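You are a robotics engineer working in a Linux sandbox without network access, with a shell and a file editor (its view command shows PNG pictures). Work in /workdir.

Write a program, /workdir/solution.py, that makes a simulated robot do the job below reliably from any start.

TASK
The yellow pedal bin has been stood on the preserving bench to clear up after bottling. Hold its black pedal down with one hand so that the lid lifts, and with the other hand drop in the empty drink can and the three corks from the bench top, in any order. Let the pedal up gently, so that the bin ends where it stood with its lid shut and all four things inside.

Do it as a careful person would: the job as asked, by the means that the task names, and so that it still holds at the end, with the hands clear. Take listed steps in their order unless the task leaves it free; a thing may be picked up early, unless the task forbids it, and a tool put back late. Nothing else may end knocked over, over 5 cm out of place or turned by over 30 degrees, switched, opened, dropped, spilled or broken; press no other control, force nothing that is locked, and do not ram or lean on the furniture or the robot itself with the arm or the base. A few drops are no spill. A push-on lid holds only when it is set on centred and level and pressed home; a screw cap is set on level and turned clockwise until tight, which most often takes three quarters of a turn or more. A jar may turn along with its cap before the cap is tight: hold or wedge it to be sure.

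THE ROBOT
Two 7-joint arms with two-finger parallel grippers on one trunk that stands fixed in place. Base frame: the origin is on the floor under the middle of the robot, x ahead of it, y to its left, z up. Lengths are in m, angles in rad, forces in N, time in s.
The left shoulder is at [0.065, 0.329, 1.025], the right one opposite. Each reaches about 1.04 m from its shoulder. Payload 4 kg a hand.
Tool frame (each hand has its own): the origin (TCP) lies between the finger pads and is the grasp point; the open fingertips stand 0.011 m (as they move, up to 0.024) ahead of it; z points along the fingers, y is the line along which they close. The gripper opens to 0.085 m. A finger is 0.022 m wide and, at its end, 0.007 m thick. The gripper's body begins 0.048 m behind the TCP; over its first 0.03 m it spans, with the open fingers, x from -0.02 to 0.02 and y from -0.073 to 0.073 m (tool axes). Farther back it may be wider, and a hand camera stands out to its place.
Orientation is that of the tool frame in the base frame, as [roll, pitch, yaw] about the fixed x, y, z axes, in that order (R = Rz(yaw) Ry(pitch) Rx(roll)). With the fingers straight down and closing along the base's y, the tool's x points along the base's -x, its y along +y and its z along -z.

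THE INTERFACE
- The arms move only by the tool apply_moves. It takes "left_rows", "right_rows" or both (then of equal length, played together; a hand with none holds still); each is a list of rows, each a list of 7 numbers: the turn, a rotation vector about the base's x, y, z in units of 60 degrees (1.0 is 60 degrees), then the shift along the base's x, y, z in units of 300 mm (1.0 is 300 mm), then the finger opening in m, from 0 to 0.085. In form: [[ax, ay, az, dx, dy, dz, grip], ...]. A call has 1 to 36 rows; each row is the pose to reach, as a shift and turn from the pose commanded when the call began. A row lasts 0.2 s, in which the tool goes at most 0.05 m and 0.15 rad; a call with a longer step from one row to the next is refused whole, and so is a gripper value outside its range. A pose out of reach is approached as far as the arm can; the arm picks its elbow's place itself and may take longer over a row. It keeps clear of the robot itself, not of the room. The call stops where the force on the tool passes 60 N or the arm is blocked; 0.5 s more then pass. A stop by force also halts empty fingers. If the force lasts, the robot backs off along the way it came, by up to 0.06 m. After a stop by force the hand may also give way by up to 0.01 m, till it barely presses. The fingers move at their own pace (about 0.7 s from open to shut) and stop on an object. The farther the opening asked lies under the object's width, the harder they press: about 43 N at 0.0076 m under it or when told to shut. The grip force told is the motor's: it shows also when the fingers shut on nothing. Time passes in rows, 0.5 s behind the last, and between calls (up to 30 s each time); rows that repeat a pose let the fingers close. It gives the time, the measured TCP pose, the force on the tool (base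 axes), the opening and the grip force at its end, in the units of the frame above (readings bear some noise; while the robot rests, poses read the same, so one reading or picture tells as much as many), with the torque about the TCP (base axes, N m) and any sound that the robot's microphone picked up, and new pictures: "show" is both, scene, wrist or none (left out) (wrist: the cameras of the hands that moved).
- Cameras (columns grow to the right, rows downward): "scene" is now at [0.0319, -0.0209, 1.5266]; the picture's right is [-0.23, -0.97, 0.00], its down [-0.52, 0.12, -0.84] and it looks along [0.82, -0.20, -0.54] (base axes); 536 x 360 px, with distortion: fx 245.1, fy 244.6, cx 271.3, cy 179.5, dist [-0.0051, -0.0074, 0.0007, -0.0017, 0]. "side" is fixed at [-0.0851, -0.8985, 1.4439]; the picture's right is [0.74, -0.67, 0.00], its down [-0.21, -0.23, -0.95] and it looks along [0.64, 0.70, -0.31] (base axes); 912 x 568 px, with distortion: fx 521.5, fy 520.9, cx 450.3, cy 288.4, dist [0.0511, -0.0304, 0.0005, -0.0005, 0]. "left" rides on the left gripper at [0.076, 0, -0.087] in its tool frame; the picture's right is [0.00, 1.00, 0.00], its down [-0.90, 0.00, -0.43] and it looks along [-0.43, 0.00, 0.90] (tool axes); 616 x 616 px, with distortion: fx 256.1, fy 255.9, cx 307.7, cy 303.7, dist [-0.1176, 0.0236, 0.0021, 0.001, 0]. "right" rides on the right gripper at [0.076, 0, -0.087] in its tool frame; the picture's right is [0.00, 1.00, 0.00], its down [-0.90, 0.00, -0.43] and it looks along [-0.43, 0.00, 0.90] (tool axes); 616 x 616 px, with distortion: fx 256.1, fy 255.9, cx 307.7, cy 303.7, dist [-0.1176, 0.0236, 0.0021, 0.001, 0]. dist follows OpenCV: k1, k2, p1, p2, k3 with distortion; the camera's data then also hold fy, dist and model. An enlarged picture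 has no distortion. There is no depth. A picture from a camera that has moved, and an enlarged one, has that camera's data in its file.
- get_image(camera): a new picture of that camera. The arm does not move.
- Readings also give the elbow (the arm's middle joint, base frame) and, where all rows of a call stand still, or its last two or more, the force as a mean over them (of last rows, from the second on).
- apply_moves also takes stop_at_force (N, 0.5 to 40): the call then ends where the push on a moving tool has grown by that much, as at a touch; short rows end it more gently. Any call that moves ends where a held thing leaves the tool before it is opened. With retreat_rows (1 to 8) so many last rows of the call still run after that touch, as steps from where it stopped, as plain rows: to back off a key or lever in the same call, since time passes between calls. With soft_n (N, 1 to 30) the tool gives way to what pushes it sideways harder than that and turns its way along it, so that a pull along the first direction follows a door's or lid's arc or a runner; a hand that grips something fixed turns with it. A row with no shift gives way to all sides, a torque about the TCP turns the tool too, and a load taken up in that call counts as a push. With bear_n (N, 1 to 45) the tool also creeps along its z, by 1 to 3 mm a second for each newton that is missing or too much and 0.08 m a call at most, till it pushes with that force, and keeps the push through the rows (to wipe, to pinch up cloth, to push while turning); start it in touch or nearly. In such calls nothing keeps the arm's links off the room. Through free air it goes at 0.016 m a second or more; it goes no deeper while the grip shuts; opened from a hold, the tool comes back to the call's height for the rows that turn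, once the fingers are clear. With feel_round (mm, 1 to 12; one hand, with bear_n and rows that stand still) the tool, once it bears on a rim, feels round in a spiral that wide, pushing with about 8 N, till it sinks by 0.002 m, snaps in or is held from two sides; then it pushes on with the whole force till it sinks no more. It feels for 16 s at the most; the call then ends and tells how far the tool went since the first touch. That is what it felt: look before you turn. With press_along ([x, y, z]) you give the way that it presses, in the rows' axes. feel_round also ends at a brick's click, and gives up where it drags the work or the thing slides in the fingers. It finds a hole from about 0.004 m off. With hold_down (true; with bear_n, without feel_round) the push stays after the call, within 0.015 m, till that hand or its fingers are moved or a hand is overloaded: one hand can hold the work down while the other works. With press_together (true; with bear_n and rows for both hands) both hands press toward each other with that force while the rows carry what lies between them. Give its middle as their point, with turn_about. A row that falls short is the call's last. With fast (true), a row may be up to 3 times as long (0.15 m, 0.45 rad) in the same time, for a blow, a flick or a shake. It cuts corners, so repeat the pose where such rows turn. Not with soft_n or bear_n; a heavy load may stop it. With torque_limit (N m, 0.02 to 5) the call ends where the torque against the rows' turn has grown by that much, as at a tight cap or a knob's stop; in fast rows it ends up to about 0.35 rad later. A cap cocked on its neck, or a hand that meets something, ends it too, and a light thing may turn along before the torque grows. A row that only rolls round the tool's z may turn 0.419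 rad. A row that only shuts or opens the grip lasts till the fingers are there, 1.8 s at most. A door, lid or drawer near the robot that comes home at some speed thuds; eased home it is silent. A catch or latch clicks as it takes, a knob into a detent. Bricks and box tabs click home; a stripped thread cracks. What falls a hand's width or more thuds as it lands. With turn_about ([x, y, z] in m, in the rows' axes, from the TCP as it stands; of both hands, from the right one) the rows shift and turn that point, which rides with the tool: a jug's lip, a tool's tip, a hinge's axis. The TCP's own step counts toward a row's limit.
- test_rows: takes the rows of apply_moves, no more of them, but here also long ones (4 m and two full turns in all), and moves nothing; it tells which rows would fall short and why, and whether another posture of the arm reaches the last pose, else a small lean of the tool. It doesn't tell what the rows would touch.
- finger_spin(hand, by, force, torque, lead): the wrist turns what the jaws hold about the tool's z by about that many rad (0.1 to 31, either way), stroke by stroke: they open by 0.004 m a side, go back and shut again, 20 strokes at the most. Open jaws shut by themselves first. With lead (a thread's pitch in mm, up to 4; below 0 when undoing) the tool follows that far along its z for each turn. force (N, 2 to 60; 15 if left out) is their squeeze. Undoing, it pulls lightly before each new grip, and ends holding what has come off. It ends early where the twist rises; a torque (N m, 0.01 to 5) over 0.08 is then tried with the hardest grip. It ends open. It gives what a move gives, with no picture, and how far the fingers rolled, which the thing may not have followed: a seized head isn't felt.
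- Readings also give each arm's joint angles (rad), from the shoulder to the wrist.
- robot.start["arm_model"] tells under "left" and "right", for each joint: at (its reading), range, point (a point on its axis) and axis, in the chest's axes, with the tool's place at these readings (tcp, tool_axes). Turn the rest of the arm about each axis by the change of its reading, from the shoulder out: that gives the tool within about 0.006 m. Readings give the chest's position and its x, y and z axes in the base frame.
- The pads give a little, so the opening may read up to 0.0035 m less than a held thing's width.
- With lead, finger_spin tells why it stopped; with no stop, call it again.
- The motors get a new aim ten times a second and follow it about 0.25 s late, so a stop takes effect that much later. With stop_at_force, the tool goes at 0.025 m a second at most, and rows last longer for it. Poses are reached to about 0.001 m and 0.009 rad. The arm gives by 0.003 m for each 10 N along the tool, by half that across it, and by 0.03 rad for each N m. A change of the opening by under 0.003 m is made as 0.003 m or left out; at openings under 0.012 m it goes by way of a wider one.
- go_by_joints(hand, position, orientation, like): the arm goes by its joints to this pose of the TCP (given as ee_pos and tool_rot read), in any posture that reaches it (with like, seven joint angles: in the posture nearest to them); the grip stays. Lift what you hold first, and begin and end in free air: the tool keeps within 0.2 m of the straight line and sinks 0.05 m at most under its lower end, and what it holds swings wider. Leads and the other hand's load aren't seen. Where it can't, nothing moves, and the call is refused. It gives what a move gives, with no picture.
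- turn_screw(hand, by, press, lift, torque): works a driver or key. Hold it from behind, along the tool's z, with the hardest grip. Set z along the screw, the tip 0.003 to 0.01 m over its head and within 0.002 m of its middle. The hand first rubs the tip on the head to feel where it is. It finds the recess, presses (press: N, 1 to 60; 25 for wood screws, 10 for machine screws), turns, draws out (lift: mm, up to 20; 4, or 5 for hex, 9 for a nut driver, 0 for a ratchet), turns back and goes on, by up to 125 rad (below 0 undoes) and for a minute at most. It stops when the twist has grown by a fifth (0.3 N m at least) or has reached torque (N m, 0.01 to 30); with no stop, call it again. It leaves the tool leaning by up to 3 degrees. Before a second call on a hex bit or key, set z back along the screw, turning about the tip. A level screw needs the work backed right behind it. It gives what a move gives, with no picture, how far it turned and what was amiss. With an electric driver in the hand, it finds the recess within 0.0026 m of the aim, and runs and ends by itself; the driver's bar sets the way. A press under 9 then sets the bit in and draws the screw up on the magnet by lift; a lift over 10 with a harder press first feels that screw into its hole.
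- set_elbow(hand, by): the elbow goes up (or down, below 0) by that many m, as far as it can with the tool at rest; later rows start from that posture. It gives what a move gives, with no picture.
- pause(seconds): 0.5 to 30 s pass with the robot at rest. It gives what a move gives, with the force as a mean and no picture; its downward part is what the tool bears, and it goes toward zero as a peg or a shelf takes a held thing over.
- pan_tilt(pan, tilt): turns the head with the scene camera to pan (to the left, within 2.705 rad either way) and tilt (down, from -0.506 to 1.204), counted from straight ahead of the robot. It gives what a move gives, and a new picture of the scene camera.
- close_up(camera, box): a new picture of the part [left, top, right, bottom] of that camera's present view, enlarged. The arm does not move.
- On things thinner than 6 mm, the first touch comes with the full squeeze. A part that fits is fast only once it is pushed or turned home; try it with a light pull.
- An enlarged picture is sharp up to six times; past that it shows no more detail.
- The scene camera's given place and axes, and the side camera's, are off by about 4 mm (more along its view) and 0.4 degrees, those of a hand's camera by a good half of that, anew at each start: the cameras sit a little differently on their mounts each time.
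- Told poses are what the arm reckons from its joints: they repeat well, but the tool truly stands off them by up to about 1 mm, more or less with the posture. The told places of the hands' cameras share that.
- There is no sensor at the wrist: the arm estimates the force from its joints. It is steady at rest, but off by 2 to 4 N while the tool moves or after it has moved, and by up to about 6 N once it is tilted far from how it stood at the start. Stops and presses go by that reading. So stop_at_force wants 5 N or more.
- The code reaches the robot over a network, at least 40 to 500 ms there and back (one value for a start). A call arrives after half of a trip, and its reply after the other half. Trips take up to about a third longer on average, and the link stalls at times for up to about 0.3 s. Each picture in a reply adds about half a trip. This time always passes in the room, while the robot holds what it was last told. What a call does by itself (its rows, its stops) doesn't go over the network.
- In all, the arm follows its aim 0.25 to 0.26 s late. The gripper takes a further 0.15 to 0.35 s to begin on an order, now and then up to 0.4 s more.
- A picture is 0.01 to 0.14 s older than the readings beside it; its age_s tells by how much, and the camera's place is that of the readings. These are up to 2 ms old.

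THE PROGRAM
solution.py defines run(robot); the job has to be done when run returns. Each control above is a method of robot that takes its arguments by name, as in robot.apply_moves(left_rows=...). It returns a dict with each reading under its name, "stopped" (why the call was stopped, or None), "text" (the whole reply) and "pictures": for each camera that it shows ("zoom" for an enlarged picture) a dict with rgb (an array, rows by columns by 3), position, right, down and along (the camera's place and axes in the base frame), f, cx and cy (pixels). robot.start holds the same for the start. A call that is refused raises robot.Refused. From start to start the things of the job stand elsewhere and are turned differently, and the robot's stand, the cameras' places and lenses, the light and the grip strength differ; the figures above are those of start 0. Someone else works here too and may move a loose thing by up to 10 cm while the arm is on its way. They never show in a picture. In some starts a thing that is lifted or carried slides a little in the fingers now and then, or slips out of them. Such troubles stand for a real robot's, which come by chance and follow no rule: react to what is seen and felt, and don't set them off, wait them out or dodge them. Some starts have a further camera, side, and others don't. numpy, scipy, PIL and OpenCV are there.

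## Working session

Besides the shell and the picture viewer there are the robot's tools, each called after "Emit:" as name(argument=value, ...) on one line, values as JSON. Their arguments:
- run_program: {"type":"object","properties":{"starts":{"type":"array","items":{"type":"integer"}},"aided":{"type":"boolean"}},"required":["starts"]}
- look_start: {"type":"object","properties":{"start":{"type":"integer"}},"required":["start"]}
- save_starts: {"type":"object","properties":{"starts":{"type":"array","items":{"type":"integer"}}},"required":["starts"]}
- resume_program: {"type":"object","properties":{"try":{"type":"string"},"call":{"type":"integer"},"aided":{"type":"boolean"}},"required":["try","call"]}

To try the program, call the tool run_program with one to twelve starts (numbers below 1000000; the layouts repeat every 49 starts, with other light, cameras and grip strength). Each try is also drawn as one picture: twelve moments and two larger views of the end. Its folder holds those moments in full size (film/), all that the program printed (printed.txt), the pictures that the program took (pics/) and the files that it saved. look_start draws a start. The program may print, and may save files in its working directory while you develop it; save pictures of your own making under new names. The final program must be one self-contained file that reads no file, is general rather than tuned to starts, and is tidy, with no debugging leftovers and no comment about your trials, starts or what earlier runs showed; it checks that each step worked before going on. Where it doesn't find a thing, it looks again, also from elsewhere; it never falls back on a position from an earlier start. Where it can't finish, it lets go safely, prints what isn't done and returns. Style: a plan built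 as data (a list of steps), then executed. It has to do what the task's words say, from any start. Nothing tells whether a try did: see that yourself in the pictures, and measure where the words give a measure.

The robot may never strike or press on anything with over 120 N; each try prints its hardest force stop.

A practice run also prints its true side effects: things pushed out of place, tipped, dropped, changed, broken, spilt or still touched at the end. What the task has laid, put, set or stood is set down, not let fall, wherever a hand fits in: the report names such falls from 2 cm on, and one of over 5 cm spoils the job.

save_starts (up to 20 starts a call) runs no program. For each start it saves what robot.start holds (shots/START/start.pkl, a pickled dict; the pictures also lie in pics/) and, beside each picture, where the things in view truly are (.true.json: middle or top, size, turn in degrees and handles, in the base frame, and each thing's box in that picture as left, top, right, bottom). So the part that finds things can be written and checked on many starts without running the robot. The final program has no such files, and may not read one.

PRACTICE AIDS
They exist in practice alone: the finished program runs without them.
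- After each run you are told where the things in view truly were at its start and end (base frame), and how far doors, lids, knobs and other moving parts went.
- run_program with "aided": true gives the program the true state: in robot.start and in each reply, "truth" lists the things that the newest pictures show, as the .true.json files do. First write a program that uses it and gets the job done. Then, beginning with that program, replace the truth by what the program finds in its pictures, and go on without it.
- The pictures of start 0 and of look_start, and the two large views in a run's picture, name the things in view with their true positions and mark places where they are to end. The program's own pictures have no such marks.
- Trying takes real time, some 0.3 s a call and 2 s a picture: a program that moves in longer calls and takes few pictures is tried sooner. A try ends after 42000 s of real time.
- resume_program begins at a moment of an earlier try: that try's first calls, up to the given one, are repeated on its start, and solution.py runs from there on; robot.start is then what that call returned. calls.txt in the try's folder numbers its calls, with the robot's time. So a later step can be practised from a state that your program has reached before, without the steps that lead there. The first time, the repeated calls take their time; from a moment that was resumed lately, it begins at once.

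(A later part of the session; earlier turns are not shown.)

```bash
cd /workdir; cat src/p5*.py src/p6*.py
```

```text
# ---------------------------------------------------------------- choosing poses

NO_LOAD = np.zeros((0, 4))
TIP = (0.0, 0.0, 0.02)  # the middle of the shut fingertips
LOOK_BACK = 0.1         # a thing is looked at from this far behind its grasp
LONGEST_HOP = 0.35
TIGHT = -0.01           # how far the generous hand model may overlap where nothing else fits
SQUEEZE = {"can": 0.004, "cork": 0.006}
WALL_TOUCH, WALL_CLEAR = 0.13, 0.168  # the fingertips' distance from the bin's axis

# From the most careful on: the gap to keep, how far inside the bench's edge a load stays, and the poses to try.
ROUTE_SEARCHES = ((0.035, 0.05, 600), (0.022, 0.05, 600), (0.012, 0.05, 1000), (0.005, 0.05, 3000),
                  (0.012, 0.025, 3000), (0.005, 0.025, 3000), (0.005, 0.0, 3000))


@dataclass
class Choice:
    """A chosen pose, or several, with its cost."""
    poses: np.ndarray
    cost: float


@dataclass
class Space:
    """What one arm has to keep clear of."""
    arm: Arm
    solids: list
    other_arm: np.ndarray

    def clearance(self, poses, opening, load=NO_LOAD, touching=(), low=False):
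        """The least gap at each pose (below 0 if out of reach), and the reach to spare.

        The fingers may meet the solids in `touching`. With `low`, they may come close to the bench.
        """
        links, spare = self.arm.limb(poses)
        gaps, reached = np.full(spare.shape, -1.0), spare > 0
        if reached.any():
            links, places, axes = links[reached], poses[reached][:, :3], frames(poses[reached])
            hand = placed(hand_balls(opening), places, axes)
            front = placed(np.concatenate([finger_balls(opening), load]), places, axes)
            whole = np.concatenate([hand, front], 1)
            gaps[reached] = np.min([
                gap_to(self.solids, whole), gap_to(touching, hand), gap_to([*self.solids, *touching], links) - 0.015,
                gap_to([Balls(self.other_arm), TRUNK], np.concatenate([whole, links], 1)) - 0.025,
                ((whole[..., 2] - whole[..., 3]).min(1) - BENCH_Z) * (6.0 if low else 1.0)], 0)
        return gaps, spare

    def costs(self, options, opening, least=0.004, **details):
        """The cost of tight gaps and short reach for options [n, k, 6]; infinite where one does not fit."""
        costs = np.full(len(options), np.inf)
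        fits = (self.arm.limb(options)[1] > 0).all(1)
        gaps, spare = (values.min(1) for values in self.clearance(options[fits], opening, **details))
        tight = 2 * ramp(gaps, 0.03, 0.0) ** 2 + ramp(spare, 0.04, 0.0) ** 2 + 500 * np.maximum(0.004 - gaps, 0)
        costs[fits] = np.where(gaps > least, tight, np.inf)
        return costs

    def hop(self, joints, start, goal, opening, load):
        """The farthest pose on a straight leg that the joints can go to evenly without straying into anything."""
        while travel(start, goal) > 0.025:
            gap = self.clearance(between(start, goal, 7)[1:-1], opening, load)[0].min()
            if (self.arm.straying(joints, goal, (start + goal) / 2) < np.clip(0.5 * gap, 0.003, 0.03)
                    and travel(start, goal) < LONGEST_HOP):
                break
            goal = start + 0.75 * (goal - start)
        return goal


class Router:
    """Finds a way of clear straight legs between two poses. A load stays over the bench."""

    def __init__(self, space, start, goal, opening, load, bench):
        self.space, self.opening, self.load, self.bench = space, opening, load, bench
        self.ends = np.array([start, goal])
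        self.end_gaps, self.end_spare = space.clearance(self.ends, opening, load)
        self.margin = self.inset = 0.0
        self.random = np.random.default_rng(0)

    def route(self):
        """The poses that follow the start."""
        for self.margin, self.inset, count in ROUTE_SEARCHES:
            way = self.search(count)
            if way is not None:
                return (self.safer(way) if len(self.load) else way)[1:]
        raise Trouble("there is no clear way for the arm")

    def fits(self, poses):
        away = np.stack([travel(poses, end) for end in self.ends], -1)
        needed = np.minimum(self.margin, (self.end_gaps - 0.003 + 0.1 * away).min(-1))
        good = self.space.clearance(poses, self.opening, self.load)[0] >= needed
        good |= (away[..., 0] < 0.04) & (self.end_spare[0] <= 0)
        if len(self.load):
            good &= self.bench.inset(poses[..., :3]) >= min(self.inset, self.bench.inset(self.ends[:, :3]).min() - 0.015)
        return good

    def clear(self, firsts, lasts):
        firsts, lasts = np.broadcast_arrays(firsts, lasts)
        good = self.fits(between(firsts, lasts, 8)).all(-1)
        if good.any():
            count = int(travel(firsts[good], lasts[good]).max() / 0.015) + 2
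            good[good] = self.fits(between(firsts[good], lasts[good], count)).all(-1)
        return good

    def scatter(self, count):
        return self.random.normal(size=(count, 6)) * self.random.uniform(0, 1, (count, 1)) * [.2, .2, .15, 25, 20, 10]

    def grown(self, ways, nodes):
        """The ways by which nodes are reached, straight from where the ways begin or from their nearest end."""
        tips = np.array([way[-1] for way in ways])
        parents, good = np.zeros(len(nodes), int), self.clear(tips[0], nodes)
        if len(ways) > 1:
            parents[~good] = 1 + travel(tips[1:, None], nodes[~good]).argmin(0)
            good[~good] = self.clear(tips[parents[~good]], nodes[~good])
        return {i: ways[parents[i]] + [nodes[i]] for i in np.nonzero(good)[0]}

    def search(self, count):
        """A way from end to end through some of so many random poses, or None."""
        start, goal = self.ends
        if self.clear(start[None], goal)[0]:
            return self.ends
        shares = self.random.uniform(-0.2, 1.2, (count, 2)).clip(0, 1).repeat(3, 1)
        nodes = start + shares * (goal - start) + self.scatter(count)
        nodes = nodes[self.fits(nodes)]
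        nodes = nodes[np.argsort(travel(start, nodes) + travel(nodes, goal))]
        outward, inward = [[start]], [[goal]]
        for batch in np.array_split(nodes, len(nodes) // 30 + 1):
            firsts, lasts = self.grown(outward, batch), self.grown(inward, batch)
            ways = [firsts[i] + lasts[i][-2::-1] for i in firsts if i in lasts]
            if ways:
                return np.array(min(ways, key=len))
            outward, inward = outward + list(firsts.values()), inward + list(lasts.values())
        return None

    def exposure(self, ways):
        """The length of ways, weighted by the risk of losing a load that slips."""
        firsts, lasts = ways[..., :-1, :], ways[..., 1:, :]
        risks = self.bench.fall_risk(between(firsts, lasts, 6)[..., :3]).mean(-1)
        return (travel(firsts, lasts) * (risks + 0.02)).sum(-1)

    def safer(self, way):
        """A way bent so that the load goes high only where it is well in from the bench's edges."""
        self.margin = max(self.margin, ROUTE_SEARCHES[1][0])
        while len(way) < 4 and travel(*self.ends) > 0.15:
            longest = travel(way[:-1], way[1:]).argmax()
            way = np.insert(way, longest + 1, way[longest:longest + 2].mean(0), 0)
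        for i in list(range(1, len(way) - 1)) * 8:
            trials = np.repeat(way[None], 100, 0)
            trials[:, i] += 0.5 * self.scatter(100)
            exposures = self.exposure(trials) + np.where(trials[:, i, 2] < BENCH_Z + CARRY_HEIGHT, np.inf, 0)
            trials = trials[np.argsort(exposures)[:min((exposures < self.exposure(way)).sum(), 25)]]
            good = self.clear(trials[:, i - 1], trials[:, i]) & self.clear(trials[:, i], trials[:, i + 1])
            way = trials[good][0] if good.any() else way
        return way


def travel(a, b):
    """How far the hand goes between poses, turning included."""
    return np.hypot(np.linalg.norm(a[..., :3] - b[..., :3], axis=-1),
                    0.003 * np.linalg.norm(a[..., 3:] - b[..., 3:], axis=-1))


def cheapest(options, costs):
    best = np.argmin(costs) if len(costs) else None
    return Choice(options[best], costs[best]) if best is not None and np.isfinite(costs[best]) else None


def opening_for(thing):
    return FULL_OPEN if thing.kind == "can" else 0.048 if thing.lying is None else 0.064


def grasp_options(space, thing):
    """Poses [n, 5, 6] that come in on a thing and lift it, and their costs."""
    bearing, (radius, length) = space.arm.bearing(thing.xy), SIZES[thing.kind]

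    def weigh(angles, aside, least):
        pitch = np.radians(angles[:, 1])
        height = radius if thing.lying is not None else length - min(0.028, 0.4 * length)
        height = np.maximum(height, 0.0035 + 0.0125 * np.sin(pitch) + 0.011 * np.abs(np.cos(pitch)))
        grasps = aimed(at_height(thing.xy, BENCH_Z) + height[:, None] * UP, angles, (0, aside, 0.012))
        options = np.stack([backed(grasps, back) for back in (LOOK_BACK, 0.06, 0.03, 0)] + [lifted(grasps)], 1)
        awkward = ((angles[:, 1] - 70) / 40) ** 2 + ((angles[:, 0] - bearing) / 100) ** 2
        return options, space.costs(options, opening_for(thing), least, low=True) + awkward

    headings = bearing + np.arange(-100.0, 101.0, 10.0)
    if thing.lying is not None:
        headings = thing.lying + np.arange(-360.0, 361.0, 180.0 if thing.kind == "can" else 90.0)
        headings = (headings[np.abs(headings - bearing) < 110, None] + [-8, 0, 8]).ravel()
    angles = grid(headings, np.arange(30.0, 91.0, 7.5), [0])
    options, costs = weigh(angles, 0.0, 2.5 * TIGHT)
    if costs.min() < 3.5 or np.isinf(costs).all():
        return options, np.where(costs < 5.0, costs, np.inf)
    # In a tight place, the angles are refined and the fingers go in off centre.
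    angles = (angles[np.argsort(costs)[:6], None] + grid((-6, -3, 0, 3, 6), (-3.75, 0), [0])).reshape(-1, 3)
    options, costs = zip(*(weigh(angles, aside, TIGHT) for aside in (-0.005, 0.0, 0.005)))
    return np.concatenate(options), np.concatenate(costs)


def lifted(grasps):
    return backed(shifted(grasps, 0.03 * UP), 0.02)


def load_of(thing, grasp):
    """Spheres in the tool frame for a thing in the fingers."""
    balls = thing.balls()
    return np.c_[(balls[:, :3] - grasp[:3]) @ frames(grasp), balls[:, 3] + 0.003]


def choose_look(space, spot, opening, distances=(0.2, 0.26), pitch=70.0):
    """A pose from which the hand camera sees the bench around a spot, at about this pitch."""
    bearing = space.arm.bearing(spot)
    angles = grid(bearing + np.arange(-60.0, 61.0, 15.0), (20, 35, 50, 65, 80), [0])
    options = np.concatenate([aimed(spot, angles, (0, 0, ahead)) for ahead in distances])[:, None]
    return cheapest(options, space.costs(options, opening) + ((options[:, 0, 4] - pitch) / 40) ** 2
                    + ((options[:, 0, 3] - bearing) / 80) ** 2)


def choose_drop(space, bin_, load, opening):
    """Poses before and at the place from which a load falls into the open bin."""
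    bearing = space.arm.bearing(bin_.xy)
    shifts = grid((0, 0.02, 0.04), (0, 0.025, 0.05), (0.04, 0.065, 0.09, 0.12))
    points = at_height(bin_.xy, BIN_RIM_Z) + shifts @ [level(bin_.yaw), -level(bearing), UP]
    angles = grid(bearing + np.arange(-48.0, 49.0, 12.0), np.arange(-12.0, 73.0, 12.0), [0])
    drops = aimed(points[:, None], angles, load[:, :3].mean(0)).reshape(-1, 6)
    balls = placed(load, drops[:, :3], frames(drops))
    to_rim = BIN_MOUTH - (apart(balls, bin_.xy) + balls[..., 3]).max(1)
    drops, to_rim = drops[to_rim > 0.015], to_rim[to_rim > 0.015]
    options = np.stack([shifted(drops, -0.07 * level(drops[:, 3])), drops], 1)
    return cheapest(options, space.costs(options, opening, load=load) + ramp(to_rim, 0.06, 0.0) ** 2
                    + 4 * (drops[:, 2] - BIN_RIM_Z) + ((drops[:, 3] - bearing) / 80) ** 2)


def choose_press(space, bin_, side):
    """Poses for the shut fingertips: off the pedal, over it, on it and at the end of its travel."""
    bearing = space.arm.bearing(bin_.xy)
    inward = bearing + wrap(bin_.yaw + 180 - bearing)
    angles = grid(inward + np.arange(-80.0, 81.0, 10.0), np.arange(20.0, 71.0, 10.0), (-90, -45, 0, 45, 90))
    aside = np.repeat((-0.02, 0.0, 0.02), len(angles))
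    spots = bin_.pedal_spot() + 0.008 * UP + aside[:, None] * level(bin_.yaw + 90)
    on = aimed(spots, np.tile(angles, (3, 1)), TIP)
    over = shifted(on, 0.015 * UP)
    options = np.stack([backed(over, 0.08), over, on, shifted(on, -PEDAL_TRAVEL * UP)], 1)
    outward = -OUTWARD[side] * (on[:, 3] - bearing)
    return cheapest(options, space.costs(options, 0.0, low=True) + 15 * np.abs(aside) + (on[:, 5] / 120) ** 2
                    + ((on[:, 4] - 48) / 40) ** 2 + ((outward - 30) / 60) ** 2)


def wall_poses(xy, grip, distance, turn=0.0):
    """A hand's poses by the bin's wall. Its grip is [place round the bin, z, heading, pitch, roll]."""
    points = at_height(xy, 0.0) + distance * level(grip[..., 0] + turn) + grip[..., 1:2] * UP
    return aimed(points, grip[..., 2:], TIP)


def choose_stroke(spaces, bin_, turn):
    """Each hand's grip for turning the bin between two fingertips, and how far one stroke turns; or None."""
    axis, step = heading_of(bin_.xy), 5.0
    offsets, best = np.arange(-60.0, 61.0, step), (np.inf, None)
    for z in (0.96, 1.0, 1.04, 1.08, 1.12):
        grips, costs = {}, {}
        for side in SIDES:
            angles = grid(axis - OUTWARD[side] * np.arange(-10.0, 81.0, 7.5), (14, 26, 38), (-90 * OUTWARD[side], 0))
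            places = grid(axis + 90 * OUTWARD[side] + offsets, [z])
            grip = grips[side] = np.array([[[*place, *angle] for place in places] for angle in angles])
            options = np.stack([wall_poses(bin_.xy, grip, r) for r in (WALL_TOUCH, WALL_CLEAR)], 2)
            wall = [post(bin_.xy, BIN_RADIUS - 0.01, BIN_TOP_Z)]
            cost = spaces[side].costs(options.reshape(-1, 2, 6), 0.0, touching=wall).reshape(grip.shape[:2])
            costs[side] = cost + ((grip[..., 3] - 20) / 40) ** 2 + 0.3 * (grip[..., 4] == 0) + 8 * (z - BENCH_Z)
        for steps in range(2, int(np.clip(np.ceil(abs(turn) / step), 2, 9)) + 1):
            windows = {side: sliding_window_view(costs[side], steps + 1, 1).max(2) for side in SIDES}
            left, right = np.meshgrid(*(np.arange(windows[side].shape[1]) for side in SIDES), indexing="ij")
            skew = step * np.abs(left - right)  # unless the two places are nearly opposite, the bin slips out
            total = windows["left"].min(0)[left] + windows["right"].min(0)[right] + (skew / 6) ** 2 - 0.5 * steps
            total[skew > 15] = np.inf
            if total.min() < best[0]:
                firsts = dict(zip(SIDES, np.unravel_index(total.argmin(), total.shape)))
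                chosen = {side: grips[side][windows[side][:, i].argmin(), i + steps * (turn < 0)]
                          for side, i in firsts.items()}
                best = total.min(), (chosen, np.sign(turn) * min(step * steps, abs(turn)))
    return best[1]


# ---------------------------------------------------------------- planning

MOVE_COST, HANDLING_COST, SETBACK_COST, LEFT_OUT_COST = 2.0, 2.5, 3.0, 20.0
LID_MARGIN = 0.015  # from the wall, where the bin is moved
CAN_LOAD = np.array([[0, 0, z, 0.041] for z in (0.004, 0.042, 0.079)])


@dataclass
class Approach:
    """One way to do the job: how the bin is turned and shifted, which hand presses, and what the other drops in."""
    turn: float = 0.0
    shift: np.ndarray = field(default_factory=lambda: np.zeros(2))
    pedal_hand: str = ""
    cost: float = 0.0
    moves: list = field(default_factory=list)  # what is moved over first: hand, thing, new place
    things: list = field(default_factory=list)

    def moves_bin(self):
        return bool(self.turn or self.shift.any())


class Planner:
    """Weighs the ways to get the things that lie about into the bin."""

    def __init__(self, room, arms, parks, setbacks):
        self.room, self.arms = room, arms
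        self.setbacks = {thing: sum(apart(thing.xy, xy) < 0.03 for xy in setbacks) for thing in room.things}
        self.parked = {side: arms[side].balls_in(parks[side], FULL_OPEN) for side in SIDES}

    def space(self, side, solids, other_arm=None):
        return Space(self.arms[side], solids, self.parked[OTHER[side]] if other_arm is None else other_arm)

    def best(self, turned, first_handling):
        """The cheapest approach for a bin that has been turned by so much already."""
        room = self.room
        best = Approach(cost=LEFT_OUT_COST * len(room.things) + 10.0)
        if not room.things:
            return best
        solids = room.surroundings(room.things) + room.bin.swept()
        movable = choose_stroke({side: self.space(side, solids) for side in SIDES}, room.bin, 30.0)
        turns = [turn for turn in np.arange(-180.0, 181.0, 15.0) if abs(turn + turned) <= 200] if movable else [0.0]
        for turn, side in itertools.product(sorted(turns, key=abs), SIDES):
            spare = replace(room.bin, yaw=room.bin.yaw + turn).room_for_lid(room.bench)
            pull = max(LID_MARGIN - spare, 0.0) if movable and (turn or spare < 0) else 0.0
            approach = Approach(turn, -pull * level(room.bench.heading)[:2], side, abs(turn) / 40 + 10 * pull)
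            approach.cost += HANDLING_COST * (first_handling and approach.moves_bin())
            if approach.cost < best.cost:
                self.weigh(approach, best.cost)
                best = min(best, approach, key=lambda a: a.cost)
        return best

    def weigh(self, approach, limit):
        """Works out an approach's moves and its cost, as long as that stays under the limit."""
        room, pedal_hand, drop_hand = self.room, approach.pedal_hand, OTHER[approach.pedal_hand]
        stages = [Bin(room.bin.xy + share * approach.shift, room.bin.yaw + share * approach.turn)
                  for share in np.linspace(0, 1, int(abs(approach.turn) / 10) + 2)]
        turned, opened, fixed = stages[-1], replace(stages[-1], lid=LID_OPEN), room.surroundings(room.things)
        edges = np.array([np.r_[stage.part("pedal").corners(), stage.body().corners()] for stage in stages])
        gaps = gap_to(fixed, np.pad(edges, ((0, 0), (0, 0), (0, 1)))[..., None, :])
        press = choose_press(self.space(pedal_hand, fixed + turned.solids(pedal=False)), turned, pedal_hand)
        if not press or (gaps < np.minimum(0.012, gaps[0] - 0.003)).any():
            approach.cost = np.inf
            return
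        pressing = self.arms[pedal_hand].balls_in(press.poses[-1], 0.0)
        drop = choose_drop(self.space(drop_hand, fixed + opened.solids(), pressing), opened, CAN_LOAD, FULL_OPEN)
        approach.cost += press.cost + drop.cost if drop else np.inf
        taken = [turned.body()] + [stage.part("pedal") for stage in stages]
        taken += [Balls(self.arms[pedal_hand].balls_in(pose, 0.0)) for pose in press.poses]
        standing_now = list(room.things)

        def grasp_cost(thing, others):
            if gap_to(taken, thing.balls()) < 0.015:
                return np.inf
            solids = fixed + opened.solids() + [other.solid() for other in others]
            return grasp_options(self.space(drop_hand, solids, pressing), thing)[1].min()

        costs = {}
        for thing in room.things:
            if approach.cost + sum(min(cost, MOVE_COST) for cost in costs.values()) >= limit:
                approach.cost = np.inf
                return
            costs[thing] = grasp_cost(thing, set(room.things) - {thing}) + SETBACK_COST * self.setbacks[thing] ** 2
        for thing in sorted(room.things, key=lambda t: np.linalg.norm(t.xy)):
            cost, others = costs[thing], [other for other in standing_now if other is not thing]
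            if cost > MOVE_COST + 0.5 and approach.cost + MOVE_COST < limit:
                move_cost, hand, moved = self.best_move(thing, others, grasp_cost)
                move_cost += SETBACK_COST * max(self.setbacks[thing] - 1, 0) ** 2
                if move_cost < min(cost, LEFT_OUT_COST):
                    cost, standing_now = move_cost, others + [moved]
                    approach.moves.append((hand, thing, moved.xy))
            approach.cost += min(cost, LEFT_OUT_COST)
            approach.things += [thing] * bool(cost < LEFT_OUT_COST)

    def best_move(self, thing, others, grasp_cost):
        """The cost, the hand and the moved thing for the best place to move a thing over to."""
        room = self.room
        solids = room.solids(room.things) + [other.solid() for other in others]
        picks = {side: grasp_options(self.space(side, solids), thing) for side in SIDES}
        best = (np.inf, None, None)
        for place, place_cost in room.free_places(thing, solids):
            if MOVE_COST + place_cost >= best[0]:
                break
            moved = replace(thing, xy=place)
            cost = MOVE_COST + place_cost + grasp_cost(moved, others)
            for side in SIDES if cost < best[0] else ():
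                pick, pick_costs = picks[side]
                both = pick_costs + set_down_costs(self.space(side, solids), moved, pick)
                best = min(best, (cost + 0.5 * both.min(), side, moved), key=lambda move: move[0])
        return best


def set_down_costs(space, moved, picks):
    """For each way to pick a thing up, the cost of setting it down with the same pitch."""
    options, costs = grasp_options(space, moved)
    return np.where(np.abs(picks[:, None, 0, 4] - options[None, :, 0, 4]) < 4, costs, np.inf).min(1)
```

```bash
cd /workdir; cat src/p7*.py; sed -n 1,260p src/p8*.py
```

```text
# ---------------------------------------------------------------- the robot

FREE, NEAR = 0.025, 0.012  # metres per row
HEAD_TILT = 0.66
BENCH_TILES = [[u, v, u + 180, v + 120] for v in (65, 178) for u in (0, 178, 356)]


class Body:
    """Moves the robot in terms of poses, and keeps its latest readings."""

    def __init__(self, robot):
        self.robot, self.state = robot, dict(robot.start)
        self.arms = {side: Arm(robot.start, side) for side in SIDES}
        self.angles = {}
        self.opening = {side: FULL_OPEN for side in SIDES}
        self.head_shift = np.zeros(3)  # what is known of the error in the head camera's place

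    def call(self, control, **arguments):
        try:
            reply = getattr(self.robot, control)(**arguments)
        except self.robot.Refused as refusal:
            raise Trouble(f"{control} was refused: {refusal}") from refusal
        self.state.update(reply)
        return reply

    def read(self, side, name):
        return np.array(self.state[f"{side}_{name}"], float)

    def place(self, side):
        return self.read(side, "ee_pos")

    def pose(self, side):
        return np.r_[self.place(side), self.angles[side]]

    def balls(self, side):
        return self.arms[side].balls_at(self.read(side, "joint angles"), float(self.read(side, "finger_gap")))

    def holds(self, side):
        return self.read(side, "grip_force") > 3.0 and self.read(side, "finger_gap") > 0.012

    def play(self, shifts, turns=None, **options):
        """Plays rows of shifts and turns from the pose commanded last. Tells whether they were cut short."""
        rows = {}
        for side, shift in shifts.items():
            turn = turns[side] if turns else np.zeros_like(shift)
            grip = np.full(len(shift), self.opening[side])
            rows[f"{side}_rows"] = np.c_[turn / (np.pi / 3), shift / 0.3, grip].tolist()
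        return bool(self.call("apply_moves", **rows, **options)["stopped"])

    def nudge(self, shifts, step, **options):
        """Shifts one hand or both from where they are commanded to be, also when they press on something."""
        count = int(max(np.linalg.norm(shift) for shift in shifts.values()) / step) + 1
        shares = np.linspace(0, 1, count + 1)[1:, None]
        return self.play({side: shares * shift for side, shift in shifts.items()}, **options)

    def grip(self, side, opening):
        if opening != self.opening[side]:
            self.opening[side] = opening
            self.play({side: np.zeros((2, 3))})

    def reckon(self, side, way):
        """Notes how far along some poses a hand has got. Tells whether that is to their end."""
        now = Rotation.from_euler("xyz", self.read(side, "tool_rot"))
        misses = (np.linalg.norm(way[:, :3] - self.place(side), axis=1)
                  + 0.1 * (Rotation.from_matrix(frames(way)) * now.inv()).magnitude())
        arrived = misses[-1] < 0.012 and not self.state["stopped"]
        self.angles[side] = way[-1 if arrived else misses.argmin(), 3:]
        return arrived

    def glide(self, side, goal, step, **options):
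        """Moves a hand a short way in a straight line. Tells whether it got there."""
        start, now = self.pose(side), Rotation.from_euler("xyz", self.read(side, "tool_rot"))
        count = max(np.linalg.norm(goal[:3] - start[:3]) / step, np.linalg.norm(goal[3:] - start[3:]) / 5.0)
        way = between(start, goal, int(count) + 2)
        turns = (Rotation.from_matrix(frames(way[1:])) * now.inv()).as_rotvec()
        self.play({side: way[1:, :3] - start[:3]}, {side: turns}, **options)
        return self.reckon(side, way)

    def take_posture(self, side, pose):
        """Goes to a pose by the joints, into the posture in which the arm is worked."""
        self.call("go_by_joints", hand=side, position=pose[:3].tolist(), orientation=roll_pitch_yaw(frames(pose)),
                  like=self.arms[side].posture(pose).tolist())

    def hop(self, side, goal):
        """Goes to a pose by the joints, or in a straight line if that is refused. Tells whether it got there."""
        way = between(self.pose(side), goal, 20)
        try:
            self.take_posture(side, goal)
        except Trouble:
            return self.glide(side, goal, FREE)
        return self.reckon(side, way)

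    def all_balls(self):
        return np.concatenate([self.balls(side) for side in SIDES])

    def hand_view(self, side, from_near=True):
        picture = self.call("get_image", camera=side)["pictures"][side]
        balls = self.all_balls()
        beside_camera = np.linalg.norm(balls[:, :3] - picture["position"], axis=1) < balls[:, 3] + 0.03
        return View(picture, balls[~beside_camera], on_hand=from_near)

    def head_view(self, pan, boxes=(), around=None):
        """A view of the head camera, made sharp in some boxes or around a solid."""
        picture = self.call("pan_tilt", pan=float(np.radians(pan)), tilt=HEAD_TILT)["pictures"]["scene"]
        picture = {**picture, "position": picture["position"] + self.head_shift}
        if around is not None:
            uv = View(picture, NO_LOAD).project(around.corners())
            boxes = [np.clip([uv.min(0) - 4, uv.max(0) + 4], 0, picture["rgb"].shape[1::-1]).astype(int).ravel().tolist()]
        zooms = [self.call("close_up", camera="scene", box=box)["pictures"]["zoom"] for box in boxes]
        return View(mosaic(picture, zooms) if zooms else picture, self.all_balls())


# ---------------------------------------------------------------- the steps

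TRIES, ROUNDS = 3, 6
TURN_TOLERANCE, PLACE_TOLERANCE = 4.0, 0.01
NOTICEABLE = 2.5  # tolerances
WALL_SQUEEZE, STROKE_LAG = 0.026, 2.0  # what the arms give across a stroke in m, and along it in degrees
PEDAL_FORCE_LIMIT = 45.0


class Slipped(Trouble):
    """A thing has left the fingers."""


@dataclass
class Hold:
    """A thing in a hand, the pose in which it was taken, and its spheres in the tool frame."""
    thing: Thing
    grasp: np.ndarray
    load: np.ndarray


@dataclass
class Press:
    """A hand on the pedal, its heights at both ends of the travel, and the force that it reads at the bottom."""
    side: str
    top: float
    bottom: float
    force: float


class Job:
    """The steps of the job, and what is known of its state."""

    def __init__(self, robot):
        self.body, self.room = Body(robot), Room()
        self.parks = {}
        self.to_do = dict(WANTED)
        self.held = {}                                   # what each hand holds
        self.home = None                                 # the bin as it stood
        self.touches = []                                # what has been done to it
        self.touches_seen = 0                            # how many of them its last measure takes in
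        self.pressed = None                              # the press on the pedal
        self.setbacks = []                               # places at which a thing could not be handled
        self.failed_grasps = []

    # Getting about.

    def space(self, side, solids=None, without=()):
        solids = self.room.solids(without) if solids is None else solids
        return Space(self.body.arms[side], solids, self.body.balls(OTHER[side]))

    def checked(self, side, arrived):
        """Passes on whether a hand has arrived, after seeing to the pedal and to what the hand holds."""
        self.keep_pedal_down()
        if side in self.held and not self.body.holds(side):
            raise Slipped(f"a {self.held.pop(side).thing.kind} has slipped out of the fingers")
        return arrived

    def glide(self, side, pose, **options):
        return self.checked(side, self.body.glide(side, pose, NEAR, **options))

    def go(self, side, pose, without=()):
        """Takes a hand, with what it holds, to a pose by a clear way."""
        body, hold = self.body, self.held.get(side)
        load, without = (hold.load, [hold.thing]) if hold else (NO_LOAD, without)
        space, opening = self.space(side, without=without), body.opening[side]
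        start = body.pose(side)
        for goal in Router(space, start, pose, opening, load, self.room.bench).route():
            while travel(start, goal) > 0.002:
                start = space.hop(body.read(side, "joint angles"), start, goal, opening, load)
                if not self.checked(side, body.hop(side, start)):
                    raise Trouble(f"the {side} arm did not get to where it was sent")

    def park(self, *sides):
        """Draws hands in to their shoulders, unless they hold something or are on the pedal."""
        for side in sides or SIDES:
            if side not in self.held and not (self.pressed and self.pressed.side == side):
                self.go(side, self.parks[side])

    def get_ready(self):
        """Draws both hands in, out of the head camera's way and with the elbows up, and finds the bin."""
        body = self.body
        bin_ = find_bin([View(body.state["pictures"]["scene"], body.all_balls())])
        ahead = heading_of(bin_.xy) if bin_ else np.degrees(body.state["head pan, tilt"][0])
        for side in SIDES:
            heading = ahead + 55.0 * OUTWARD[side]
            place = at_height(body.arms[side].shoulder, 1.14) + 0.26 * level(heading)
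            self.parks[side] = np.r_[place, heading, 90.0, 0.0]
        body.nudge({side: self.parks[side][:3] - body.place(side) for side in SIDES}, 0.035)
        for side in SIDES:
            body.take_posture(side, self.parks[side])
            body.angles[side] = self.parks[side][3:]
        for pan in ahead + np.array([0.0, -30.0, 30.0]):
            view = body.head_view(pan)
            self.room.bin = find_bin([view])
            self.room.bench = self.room.bin and find_bench(view, self.room.bin)
            if self.room.bench:
                self.home = replace(self.room.bin)
                return
        raise Trouble("the bin is not to be seen on the bench")

    # Looking.

    def turned(self):
        return self.room.bin.yaw - self.home.yaw

    def displaced(self):
        return self.room.bin.xy - self.home.xy

    def missing(self):
        return sum(self.to_do.values()) - len(self.room.things)

    def note_bin(self, views, doubt, sweep=0.0):
        """Measures the bin again, maybe after a stroke. If someone else has moved it, that is its place from now on."""
        old = self.room.bin
        new = find_bin(views, old, old.yaw + np.arange(min(sweep, 0) - doubt, max(sweep, 0) + doubt, 2.0))
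        if new is None:
            raise Trouble("the bin is not to be seen")
        new.yaw, new.lid = old.yaw + wrap(new.yaw - old.yaw), old.lid
        if not self.touches or self.touches_seen == len(self.touches) and apart(new.xy, old.xy) > 0.03:
            self.home = replace(new, xy=new.xy - self.displaced(), yaw=new.yaw - self.turned())
        self.room.bin, self.touches_seen = new, len(self.touches)

    def correct_head(self, view, found):
        """Shifts all that the head camera has placed by its error, as a hand camera shows it."""
        room = self.room
        errors = [new.xy - old.xy for new in sorted(found, key=lambda thing: apart(thing.xy, view.origin))
                  for old in room.things if old.rough and old.kind == new.kind and new.lying is old.lying is None
                  and apart(new.xy, old.xy) < 0.028]
        for error in errors[:1]:
            trace("head error", error)
            self.body.head_shift[:2] += error
            for solid in room.crock + room.crusher + room.clutter + room.cruet:
                solid.centre[:2] += error
            for thing in [room.bin, self.home, *room.things]:
                thing.xy = thing.xy + error * thing.rough
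            room.bench = room.bench.shifted(error)

    def note_things(self, view):
        """Brings the things that a view shows up to date, and returns them."""
        found, shown = find_things(view, self.room), []
        if view.on_hand:
            self.correct_head(view, found)
        for kind, count in self.to_do.items():
            known, new = ([thing for thing in things if thing.kind == kind] for things in (self.room.things, found))
            gaps = np.array([[apart(a.xy, b.xy) for b in new] for a in known]).reshape(len(known), len(new))
            pairs = {j: known[i] for i, j in zip(*linear_sum_assignment(np.sqrt(gaps)))
                     if gaps[i, j] < 0.15 or len(known) >= count and not view.on_hand}
            for j, thing in enumerate(new):
                if j in pairs:
                    pairs[j].xy, pairs[j].lying, pairs[j].rough = thing.xy, thing.lying, thing.rough
                    shown.append(pairs[j])
                elif len(known) < count:
                    known.append(thing)
                    self.room.things.append(thing)
                    shown.append(thing)
        return shown

    def survey(self):
        """Finds everything on the bench, looking again from elsewhere for what is missing."""
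        body, room = self.body, self.room
        view = body.head_view(room.bench.heading + 3.0, BENCH_TILES)
        self.note_bin([view], 180.0)
        room.bench = find_bench(view, room.bin) or room.bench
        room.crock = room.crock or find_crock([view], room, 0.3)
        room.crusher = find_crusher(view, room) or room.crusher
        room.clutter, room.things = [], []
        kinds = [thing.kind for thing in find_things(view, room)]
        self.to_do = {kind: max(count, kinds.count(kind)) for kind, count in self.to_do.items()}
        self.note_things(view)
        room.clutter = find_clutter(view, room)
        room.cruet = find_cruet(view, room) or room.cruet
        for side in SIDES:
            if not (room.crock and room.crusher and room.cruet):
                self.overlook(side, view)
        room.crock = room.crock or find_crock([view], room, 0.05)
        for pan in (25.0, -25.0):
            if self.missing():
                self.note_things(body.head_view(room.bench.heading + pan, BENCH_TILES))
        for side in SIDES:
            self.search(side)

    def overlook(self, side, head_view):
        """Looks over the bench with a hand camera, from high up, for what is hidden from the head."""
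        body, room, bench = self.body, self.room, self.room.bench
        unknown = Box((0, 0), bench.heading, (bench.front + 0.15, 3), (-3, 3), (0, BIN_RIM_Z))
        spot = bench.point(bench.front + 0.25, bench.local(body.arms[side].shoulder)[1]) + 0.1 * UP
        space = self.space(side, room.solids() + [unknown])
        pose = choose_look(space, spot, body.opening[side], (0.36, 0.42, 0.48), 40.0)
        if not pose:
            return
        self.go(side, pose.poses[0])
        view = body.hand_view(side, from_near=False)
        bin_ = find_bin([view], room.bin)
        if bin_ and apart(bin_.xy, room.bin.xy) < 0.028:
            view.origin[:2] += room.bin.xy - bin_.xy
        room.crock = room.crock or find_crock([head_view, view], room, 0.05)
        room.crusher = room.crusher or find_crusher(view, room)
        room.clutter += find_clutter(view, room)
        room.cruet = room.cruet or find_cruet(view, room)
        self.park(side)

    def search(self, side):
        """Passes a hand camera over the bench as long as something is missing."""
        bench = self.room.bench
        middle = bench.local(self.body.arms[side].shoulder)[1]
        for depth, along in grid((0.1, 0.38), (0.0, 0.25, -0.25, 0.5)):
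            spot = bench.point(bench.front + depth, middle + along * OUTWARD[side])
            if self.missing() and bench.inset(spot) > 0:
                self.look_at(side, spot)
        self.park(side)

    def look_at(self, side, spot, without=()):
        """Returns the things that a hand camera sees around a spot, if it can be brought there."""
        pose = choose_look(self.space(side), spot, self.body.opening[side])
        if not pose:
            return []
        self.go(side, pose.poses[0], without)
        return self.note_things(self.body.hand_view(side))

    def find_again(self, side, thing):
        """Looks for a thing that is not where it was thought to be."""
        body, room = self.body, self.room
        if thing in self.look_at(side, at_height(thing.xy, BENCH_Z), [thing]):
            return
        self.park(side)
        if thing not in self.note_things(body.head_view(room.bench.heading + 3.0, BENCH_TILES)):
            room.things.remove(thing)
            raise Trouble(f"a {thing.kind} is not to be seen")

    def look_at_bin(self, sides, sweep=0.0):
        bin_ = self.room.bin
        views = [self.body.head_view(heading_of(bin_.xy), around=post(bin_.xy, 0.2, BIN_TOP_Z))]
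        self.note_bin(views + [self.body.hand_view(side) for side in sides], 16.0, sweep)

    def lid_is_up(self):
        """What the head camera shows of the lid; if it is hidden, whether the pedal is down."""
        bin_ = self.room.bin
        seen = mouth_shows(self.body.head_view(heading_of(bin_.xy)), bin_)
        if seen is None and self.pressed:
            return abs(self.body.place(self.pressed.side)[2] - self.pressed.bottom) < 0.008
        return bool(seen)

    # Handling things.

    def choose_grasp(self, side, thing, place):
        space = self.space(side, without=[thing])
        options, costs = grasp_options(space, thing)
        if place is not None:
            costs = costs + set_down_costs(space, replace(thing, xy=place), options)
        for failed in self.failed_grasps:
            costs = costs + 3.0 * ramp(travel(options[:, 3], failed), 0.13, 0.03)
        choice = cheapest(options, costs + 1.5 * travel(options[:, 0], self.body.pose(side)))
        if not choice:
            raise Trouble(f"the {side} hand cannot get at a {thing.kind}")
        return choice.poses

    def line_up(self, side, thing, place):
```

```bash
cd /workdir; sed -n 261,600p src/p8*.py; cat dev/wrap.py
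```

```text
        """Brings the open fingers in line with a thing, as seen from there. Returns the grasp's poses."""
        for _ in range(2 * TRIES):
            poses, thought = self.choose_grasp(side, thing, place), replace(thing)
            self.body.grip(side, opening_for(thing))
            self.go(side, poses[0])
            if thing not in self.note_things(self.body.hand_view(side)):
                self.find_again(side, thing)
            elif thing.is_like(thought):
                poses = shifted(poses, at_height(thing.xy - thought.xy, 0.0))
                gaps = self.space(side, without=[thing]).clearance(poses, opening_for(thing), low=True)[0]
                if gaps.min() > 0 or gaps.min() > TIGHT and apart(thing.xy, thought.xy) < 0.003:
                    return poses
        raise Trouble(f"the {side} hand could not be lined up with a {thing.kind}")

    def pick_up(self, side, thing, place):
        """Takes a thing off the bench, in a way that allows setting it down at a place, if one is given."""
        body = self.body
        for _ in range(TRIES):
            look, high, _, grasp, lift = self.line_up(side, thing, place)
            if self.glide(side, high) and self.glide(side, grasp, stop_at_force=12):
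                body.grip(side, 2 * SIZES[thing.kind][0] - SQUEEZE[thing.kind])
                if body.holds(side):
                    self.held[side] = Hold(thing, grasp, load_of(thing, grasp))
                    self.glide(side, lift)
                    return
            self.failed_grasps.append(grasp)
            body.grip(side, opening_for(thing))
            self.glide(side, look)
        raise Trouble(f"a {thing.kind} could not be picked up")

    def release(self, side):
        self.body.grip(side, opening_for(self.held.pop(side).thing))

    def set_down(self, side, place):
        """Sets the thing in a hand down at a place, as it stood."""
        body, hold = self.body, self.held[side]
        options, costs = grasp_options(self.space(side, without=[hold.thing]), replace(hold.thing, xy=place))
        costs = costs + ((options[:, 0, 3] - hold.grasp[3]) / 120) ** 2
        choice = cheapest(options, np.where(np.abs(options[:, 0, 4] - hold.grasp[4]) < 4, costs, np.inf))
        if not choice:
            raise Trouble(f"there is no room to set a {hold.thing.kind} down")
        look, _, _, rest, lift = choice.poses
        self.go(side, lift)
        self.glide(side, shifted(rest, 0.02 * UP))
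        self.glide(side, rest, stop_at_force=6)
        self.release(side)
        hold.thing.xy, hold.thing.rough = place, False
        self.glide(side, look)
        if hold.thing not in self.note_things(body.hand_view(side)):
            self.find_again(side, hold.thing)

    def let_fall(self, side):
        """Carries the thing in a hand over the open bin and lets go of it."""
        hold = self.held[side]
        drop = choose_drop(self.space(side, without=[hold.thing]), self.room.bin, hold.load, opening_for(hold.thing))
        if not drop:
            raise Trouble(f"the {side} hand cannot get over the bin")
        self.go(side, drop.poses[0])
        if not self.lid_is_up():
            raise Trouble("the lid has come down")
        self.go(side, drop.poses[1])
        self.release(side)
        if self.body.holds(side):
            raise Trouble(f"a {hold.thing.kind} does not leave the fingers")
        self.room.things.remove(hold.thing)
        self.to_do[hold.thing.kind] -= 1
        self.glide(side, drop.poses[0])

    def fetch(self, side, thing, place=None):
        """Takes a thing to a place, or else into the bin, and goes after it if it slips."""
        for _ in range(TRIES):
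            try:
                self.pick_up(side, thing, place)
                return self.let_fall(side) if place is None else self.set_down(side, place)
            except Slipped as slip:
                print(slip)
            thing.xy, thing.rough = self.body.place(side)[:2], False
            over_mouth = self.room.bin.lid and apart(thing.xy, self.room.bin.xy) < BIN_RADIUS + 0.03
            self.body.grip(side, opening_for(thing))
            try:
                self.find_again(side, thing)
            except Trouble:
                if not over_mouth or thing in self.room.things:
                    raise
                self.to_do[thing.kind] -= 1
                return None
        raise Trouble(f"a {thing.kind} keeps slipping")

    def put_back(self):
        """Sets down what the hands still hold, where it was taken or else at a free place."""
        for side, hold in list(self.held.items()):
            free = self.room.free_places(hold.thing, self.room.solids([hold.thing]))
            for place in [hold.thing.xy] + [place for place, _ in free[:20]]:
                try:
                    return self.set_down(side, place)
                except Trouble:
                    if side not in self.held:
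                        raise
            raise Trouble(f"a {hold.thing.kind} could not be set down")

    def move_over(self, side, thing, place):
        self.park(OTHER[side])
        try:
            self.fetch(side, thing, place)
        except Trouble:
            self.setbacks.append(thing.xy)
            raise

    def drop_in(self, side, thing):
        """Drops a thing into the open bin. One that cannot be fetched now is left for the next round."""
        try:
            self.fetch(side, thing)
        except Trouble as trouble:
            if side in self.held:
                raise
            print(f"a {thing.kind} is left for later: {trouble}")
            self.setbacks.append(thing.xy)

    # Handling the bin.

    def bin_error(self, turn=0.0, shift=0.0):
        """By how many tolerances the bin misses being turned and shifted so far from how it stood."""
        return max(abs(turn - self.turned()) / TURN_TOLERANCE, np.linalg.norm(shift - self.displaced()) / PLACE_TOLERANCE)

    def move_bin(self, turn, shift):
        """Turns and shifts the bin, stroke by stroke between two fingertips, for as long as that gains something."""
        body, room = self.body, self.room
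        errors = [np.inf] * TRIES + [self.bin_error(turn, shift)]
        while 1 < errors[-1] and min(errors[-TRIES:]) < min(errors[:-TRIES]) - 0.3:
            to_go, thought = turn - self.turned(), room.bin.xy
            spaces = {side: Space(body.arms[side], room.surroundings() + room.bin.swept(), NO_LOAD) for side in SIDES}
            stroke = choose_stroke(spaces, room.bin, to_go + np.clip(to_go, -STROKE_LAG, STROKE_LAG))
            if not stroke:
                break
            grips, sweep = stroke
            for side in SIDES:
                body.grip(side, 0.0)
                self.go(side, wall_poses(room.bin.xy, grips[side], WALL_CLEAR))
            if room.bin.rough:
                self.look_at_bin(SIDES)
            if apart(room.bin.xy, thought) < 0.02 and self.bin_error(turn, shift) > 1:
                self.stroke(grips, sweep, np.clip(1.2 * (shift - self.displaced()), -0.025, 0.025))
                self.look_at_bin(SIDES, sweep)
            errors.append(self.bin_error(turn, shift))
            trace("stroke", round(sweep), [g.round(2).tolist() for g in grips.values()], "turned", round(self.turned(), 1), "off", self.displaced())
        self.park()
        if errors[-1] > NOTICEABLE:
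            raise Trouble("the bin could not be moved")

    def stroke(self, grips, sweep, shift):
        """Takes the bin between the fingertips, carries them round it and along a shift, and lets go."""
        body, xy = self.body, self.room.bin.xy

        def tips(distance, share):
            return np.array([wall_poses(xy + share * shift, grips[side], distance, share * sweep)[:3]
                             for side in SIDES])

        def move_tips(places, step):
            body.nudge({side: place - body.place(side) for side, place in zip(SIDES, places)}, step)

        # The squeeze goes across each arm, the way in which it is soft.
        squeeze = {side: WALL_SQUEEZE * level(body.arms[side].bearing(xy) - 90 * OUTWARD[side]) for side in SIDES}
        arc = [tips(WALL_TOUCH, share) - tips(WALL_TOUCH, 0) for share in np.linspace(0, 1, int(abs(sweep) / 2.5) + 6)]
        self.touches.append("stroke")
        move_tips(tips(WALL_TOUCH, 0), 0.006)
        body.nudge(squeeze, 0.004)
        trace("squeeze", [body.read(side, "wrist_force") for side in SIDES])
        body.play(dict(zip(SIDES, np.stack(arc[1:], 1))))
        trace("arc", [body.read(side, "wrist_force") for side in SIDES])
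        body.nudge({side: -shift for side, shift in squeeze.items()}, 0.006)
        move_tips(tips(WALL_CLEAR, 1), 0.008)

    def restore_bin(self):
        """Puts the bin back as it stood, if it has been moved on purpose or by a press on its pedal."""
        if not self.held and ("stroke" in self.touches or self.bin_error() > NOTICEABLE):
            self.move_bin(0.0, np.zeros(2))

    def press_pedal(self, side):
        """Presses the pedal to the end of its travel, where the hand stays."""
        body, room = self.body, self.room
        self.park(OTHER[side])
        for _ in range(TRIES):
            thought = room.bin.pedal_spot()
            press = choose_press(self.space(side, room.surroundings() + room.bin.solids(pedal=False)), room.bin, side)
            if not press:
                raise Trouble(f"the {side} hand cannot get at the pedal")
            body.grip(side, 0.0)
            self.go(side, press.poses[0])
            self.look_at_bin([side])
            _, over, on, _ = shifted(press.poses, room.bin.pedal_spot() - thought)
            if apart(room.bin.pedal_spot(), thought) < 0.02 and self.glide(side, over):
                self.bear_down(side, on[2])
                if self.lid_is_up():
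                    return
                self.ease_pedal_up()
        raise Trouble("the lid does not lift")

    def bear_down(self, side, top):
        """Lowers a hand in small steps, from over the pedal's expected top until the pedal gives no more."""
        body = self.body
        unloaded, touched = body.read(side, "wrist_force")[2], False
        self.touches.append("press")
        for _ in range(20):
            before = body.place(side)[2]
            stopped = body.nudge({side: -0.005 * UP}, 0.0017)
            now, force = body.place(side)[2], body.read(side, "wrist_force")[2] - unloaded
            trace("press", now, top, body.read(side, "wrist_force"))
            stalled = before - now < 0.0015
            if stalled and not touched and now > top - 0.008:
                top, touched = now, True
            if stalled and now < top - 0.008 or stopped or force > PEDAL_FORCE_LIMIT or now < top - PEDAL_TRAVEL - 0.008:
                break
        share = np.clip((top - now) / PEDAL_TRAVEL, 0.1, 1.0)
        if share < 0.9:  # the lid has met the wall, and is not to be pushed against it
            body.nudge({side: 0.003 * UP}, 0.0017)
        self.pressed = Press(side, min(top, now + PEDAL_TRAVEL), now, body.read(side, "wrist_force")[2])
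        self.room.bin.lid = share * LID_OPEN

    def keep_pedal_down(self):
        """Presses again if the push on the pedal has let up, as it does whenever a move is stopped."""
        body, press = self.body, self.pressed
        for _ in range(8 if press else 0):
            height, force = body.place(press.side)[2] - press.bottom, body.read(press.side, "wrist_force")[2]
            if height < -0.006 or height < 0.002 and force > press.force - 6.0:
                return
            body.nudge({press.side: -0.004 * UP}, 0.0017)
            trace("again", height, force)

    def ease_pedal_up(self):
        """Lets the pedal up, very slowly as the lid settles, and takes the hand off it."""
        if not self.pressed:
            return
        body, side = self.body, self.pressed.side
        for _ in range(40):
            to_go = self.pressed.top - body.place(side)[2]
            if to_go < -0.003:
                break
            body.nudge({side: 0.0028 * UP}, 0.0006 if to_go > 0.008 else 0.00008)
            trace("ease", to_go, body.read(side, "wrist_force"))
        self.pressed, self.room.bin.lid = None, 0.0
        clear = shifted(body.pose(side), 0.01 * UP)
        self.glide(side, clear)
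        self.glide(side, backed(clear, 0.08))

    def check_lid_shut(self):
        self.room.bin.lid = LID_OPEN * self.lid_is_up()
        if self.room.bin.lid:
            raise Trouble("the lid has not shut")

    def shortfalls(self):
        """What is not done."""
        lines = [f"{count} {kind}(s) not known to be in the bin" for kind, count in self.to_do.items() if count]
        if self.room.bin and self.room.bin.lid:
            lines.append("the lid is not shut")
        if self.touches and self.bin_error() > NOTICEABLE:
            lines.append("the bin does not stand as it stood")
        return lines


# ---------------------------------------------------------------- the plan

def build_plan(job):
    """The steps that get the things that lie about into the bin."""
    approach = Planner(job.room, job.body.arms, job.parks, job.setbacks).best(job.turned(), "stroke" not in job.touches)
    trace(approach)
    if not approach.things:
        return []
    return ([(job.move_over, *move) for move in approach.moves]
            + [(job.move_bin, job.turned() + approach.turn, job.displaced() + approach.shift)] * approach.moves_bin()
            + [(job.press_pedal, approach.pedal_hand)]
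            + [(job.drop_in, OTHER[approach.pedal_hand], thing) for thing in approach.things])


def letting_go(job):
    """The steps that end a round, however far it got."""
    return [(job.put_back,), (job.park,), (job.ease_pedal_up,), (job.park,), (job.check_lid_shut,)]


def execute(plan, regardless=False):
    """Runs steps in order, as a rule only up to one that fails. Tells whether all of them worked."""
    worked = True
    for step, *arguments in plan:
        try:
            trace("step", step.__name__, arguments, step.__self__.body.state["time"])
            step(*arguments)
        except Trouble as trouble:
            print(f"{step.__name__}: {trouble}")
            worked = False
            if not regardless:
                break
    return worked


def run(robot):
    job = Job(robot)
    if execute([(job.get_ready,), (job.survey,)]):
        for _ in range(ROUNDS):
            plan = build_plan(job)
            if not plan:
                break
            execute(plan)
            execute(letting_go(job), regardless=True)
            if job.held or not execute([(job.survey,)]):
                break
        execute([(job.restore_bin,), (job.park,)], regardless=True)
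    print("; ".join(f"Not done: {line}" for line in job.shortfalls()) or "Done.")


import pickle as _pickle, traceback as _tb, time as _time
_run = run
def trace(*a):
    with open('trace.txt', 'a') as f: print(*a, file=f)
class _Rec:
    def __init__(s, r): s._r, s.start, s.Refused, s.log = r, r.start, r.Refused, []
    def __getattr__(s, name):
        def f(**kw):
            try: out = getattr(s._r, name)(**kw)
            except s._r.Refused as e:
                s.log.append((name, kw, str(e))); raise
            s.log.append((name, kw, out))
            heard = [l for l in out.get('text', '').splitlines() if 'heard' in l]
            if out.get('stopped') or heard: trace('   [', len(s.log), name, out.get('time'), out.get('stopped'), heard, ']')
            return out
        return f
def run(robot):
    np.set_printoptions(precision=3, suppress=True, linewidth=200)
    rec = _Rec(robot); t0 = _time.time(); c0 = _time.process_time()
    try: _run(rec)
    except Exception: print(_tb.format_exc())
    print('real', round(_time.time() - t0), 'cpu', round(_time.process_time() - c0), 'calls', len(rec.log))
    _pickle.dump((dict(robot.start), rec.log), open('log.pkl', 'wb'))
```

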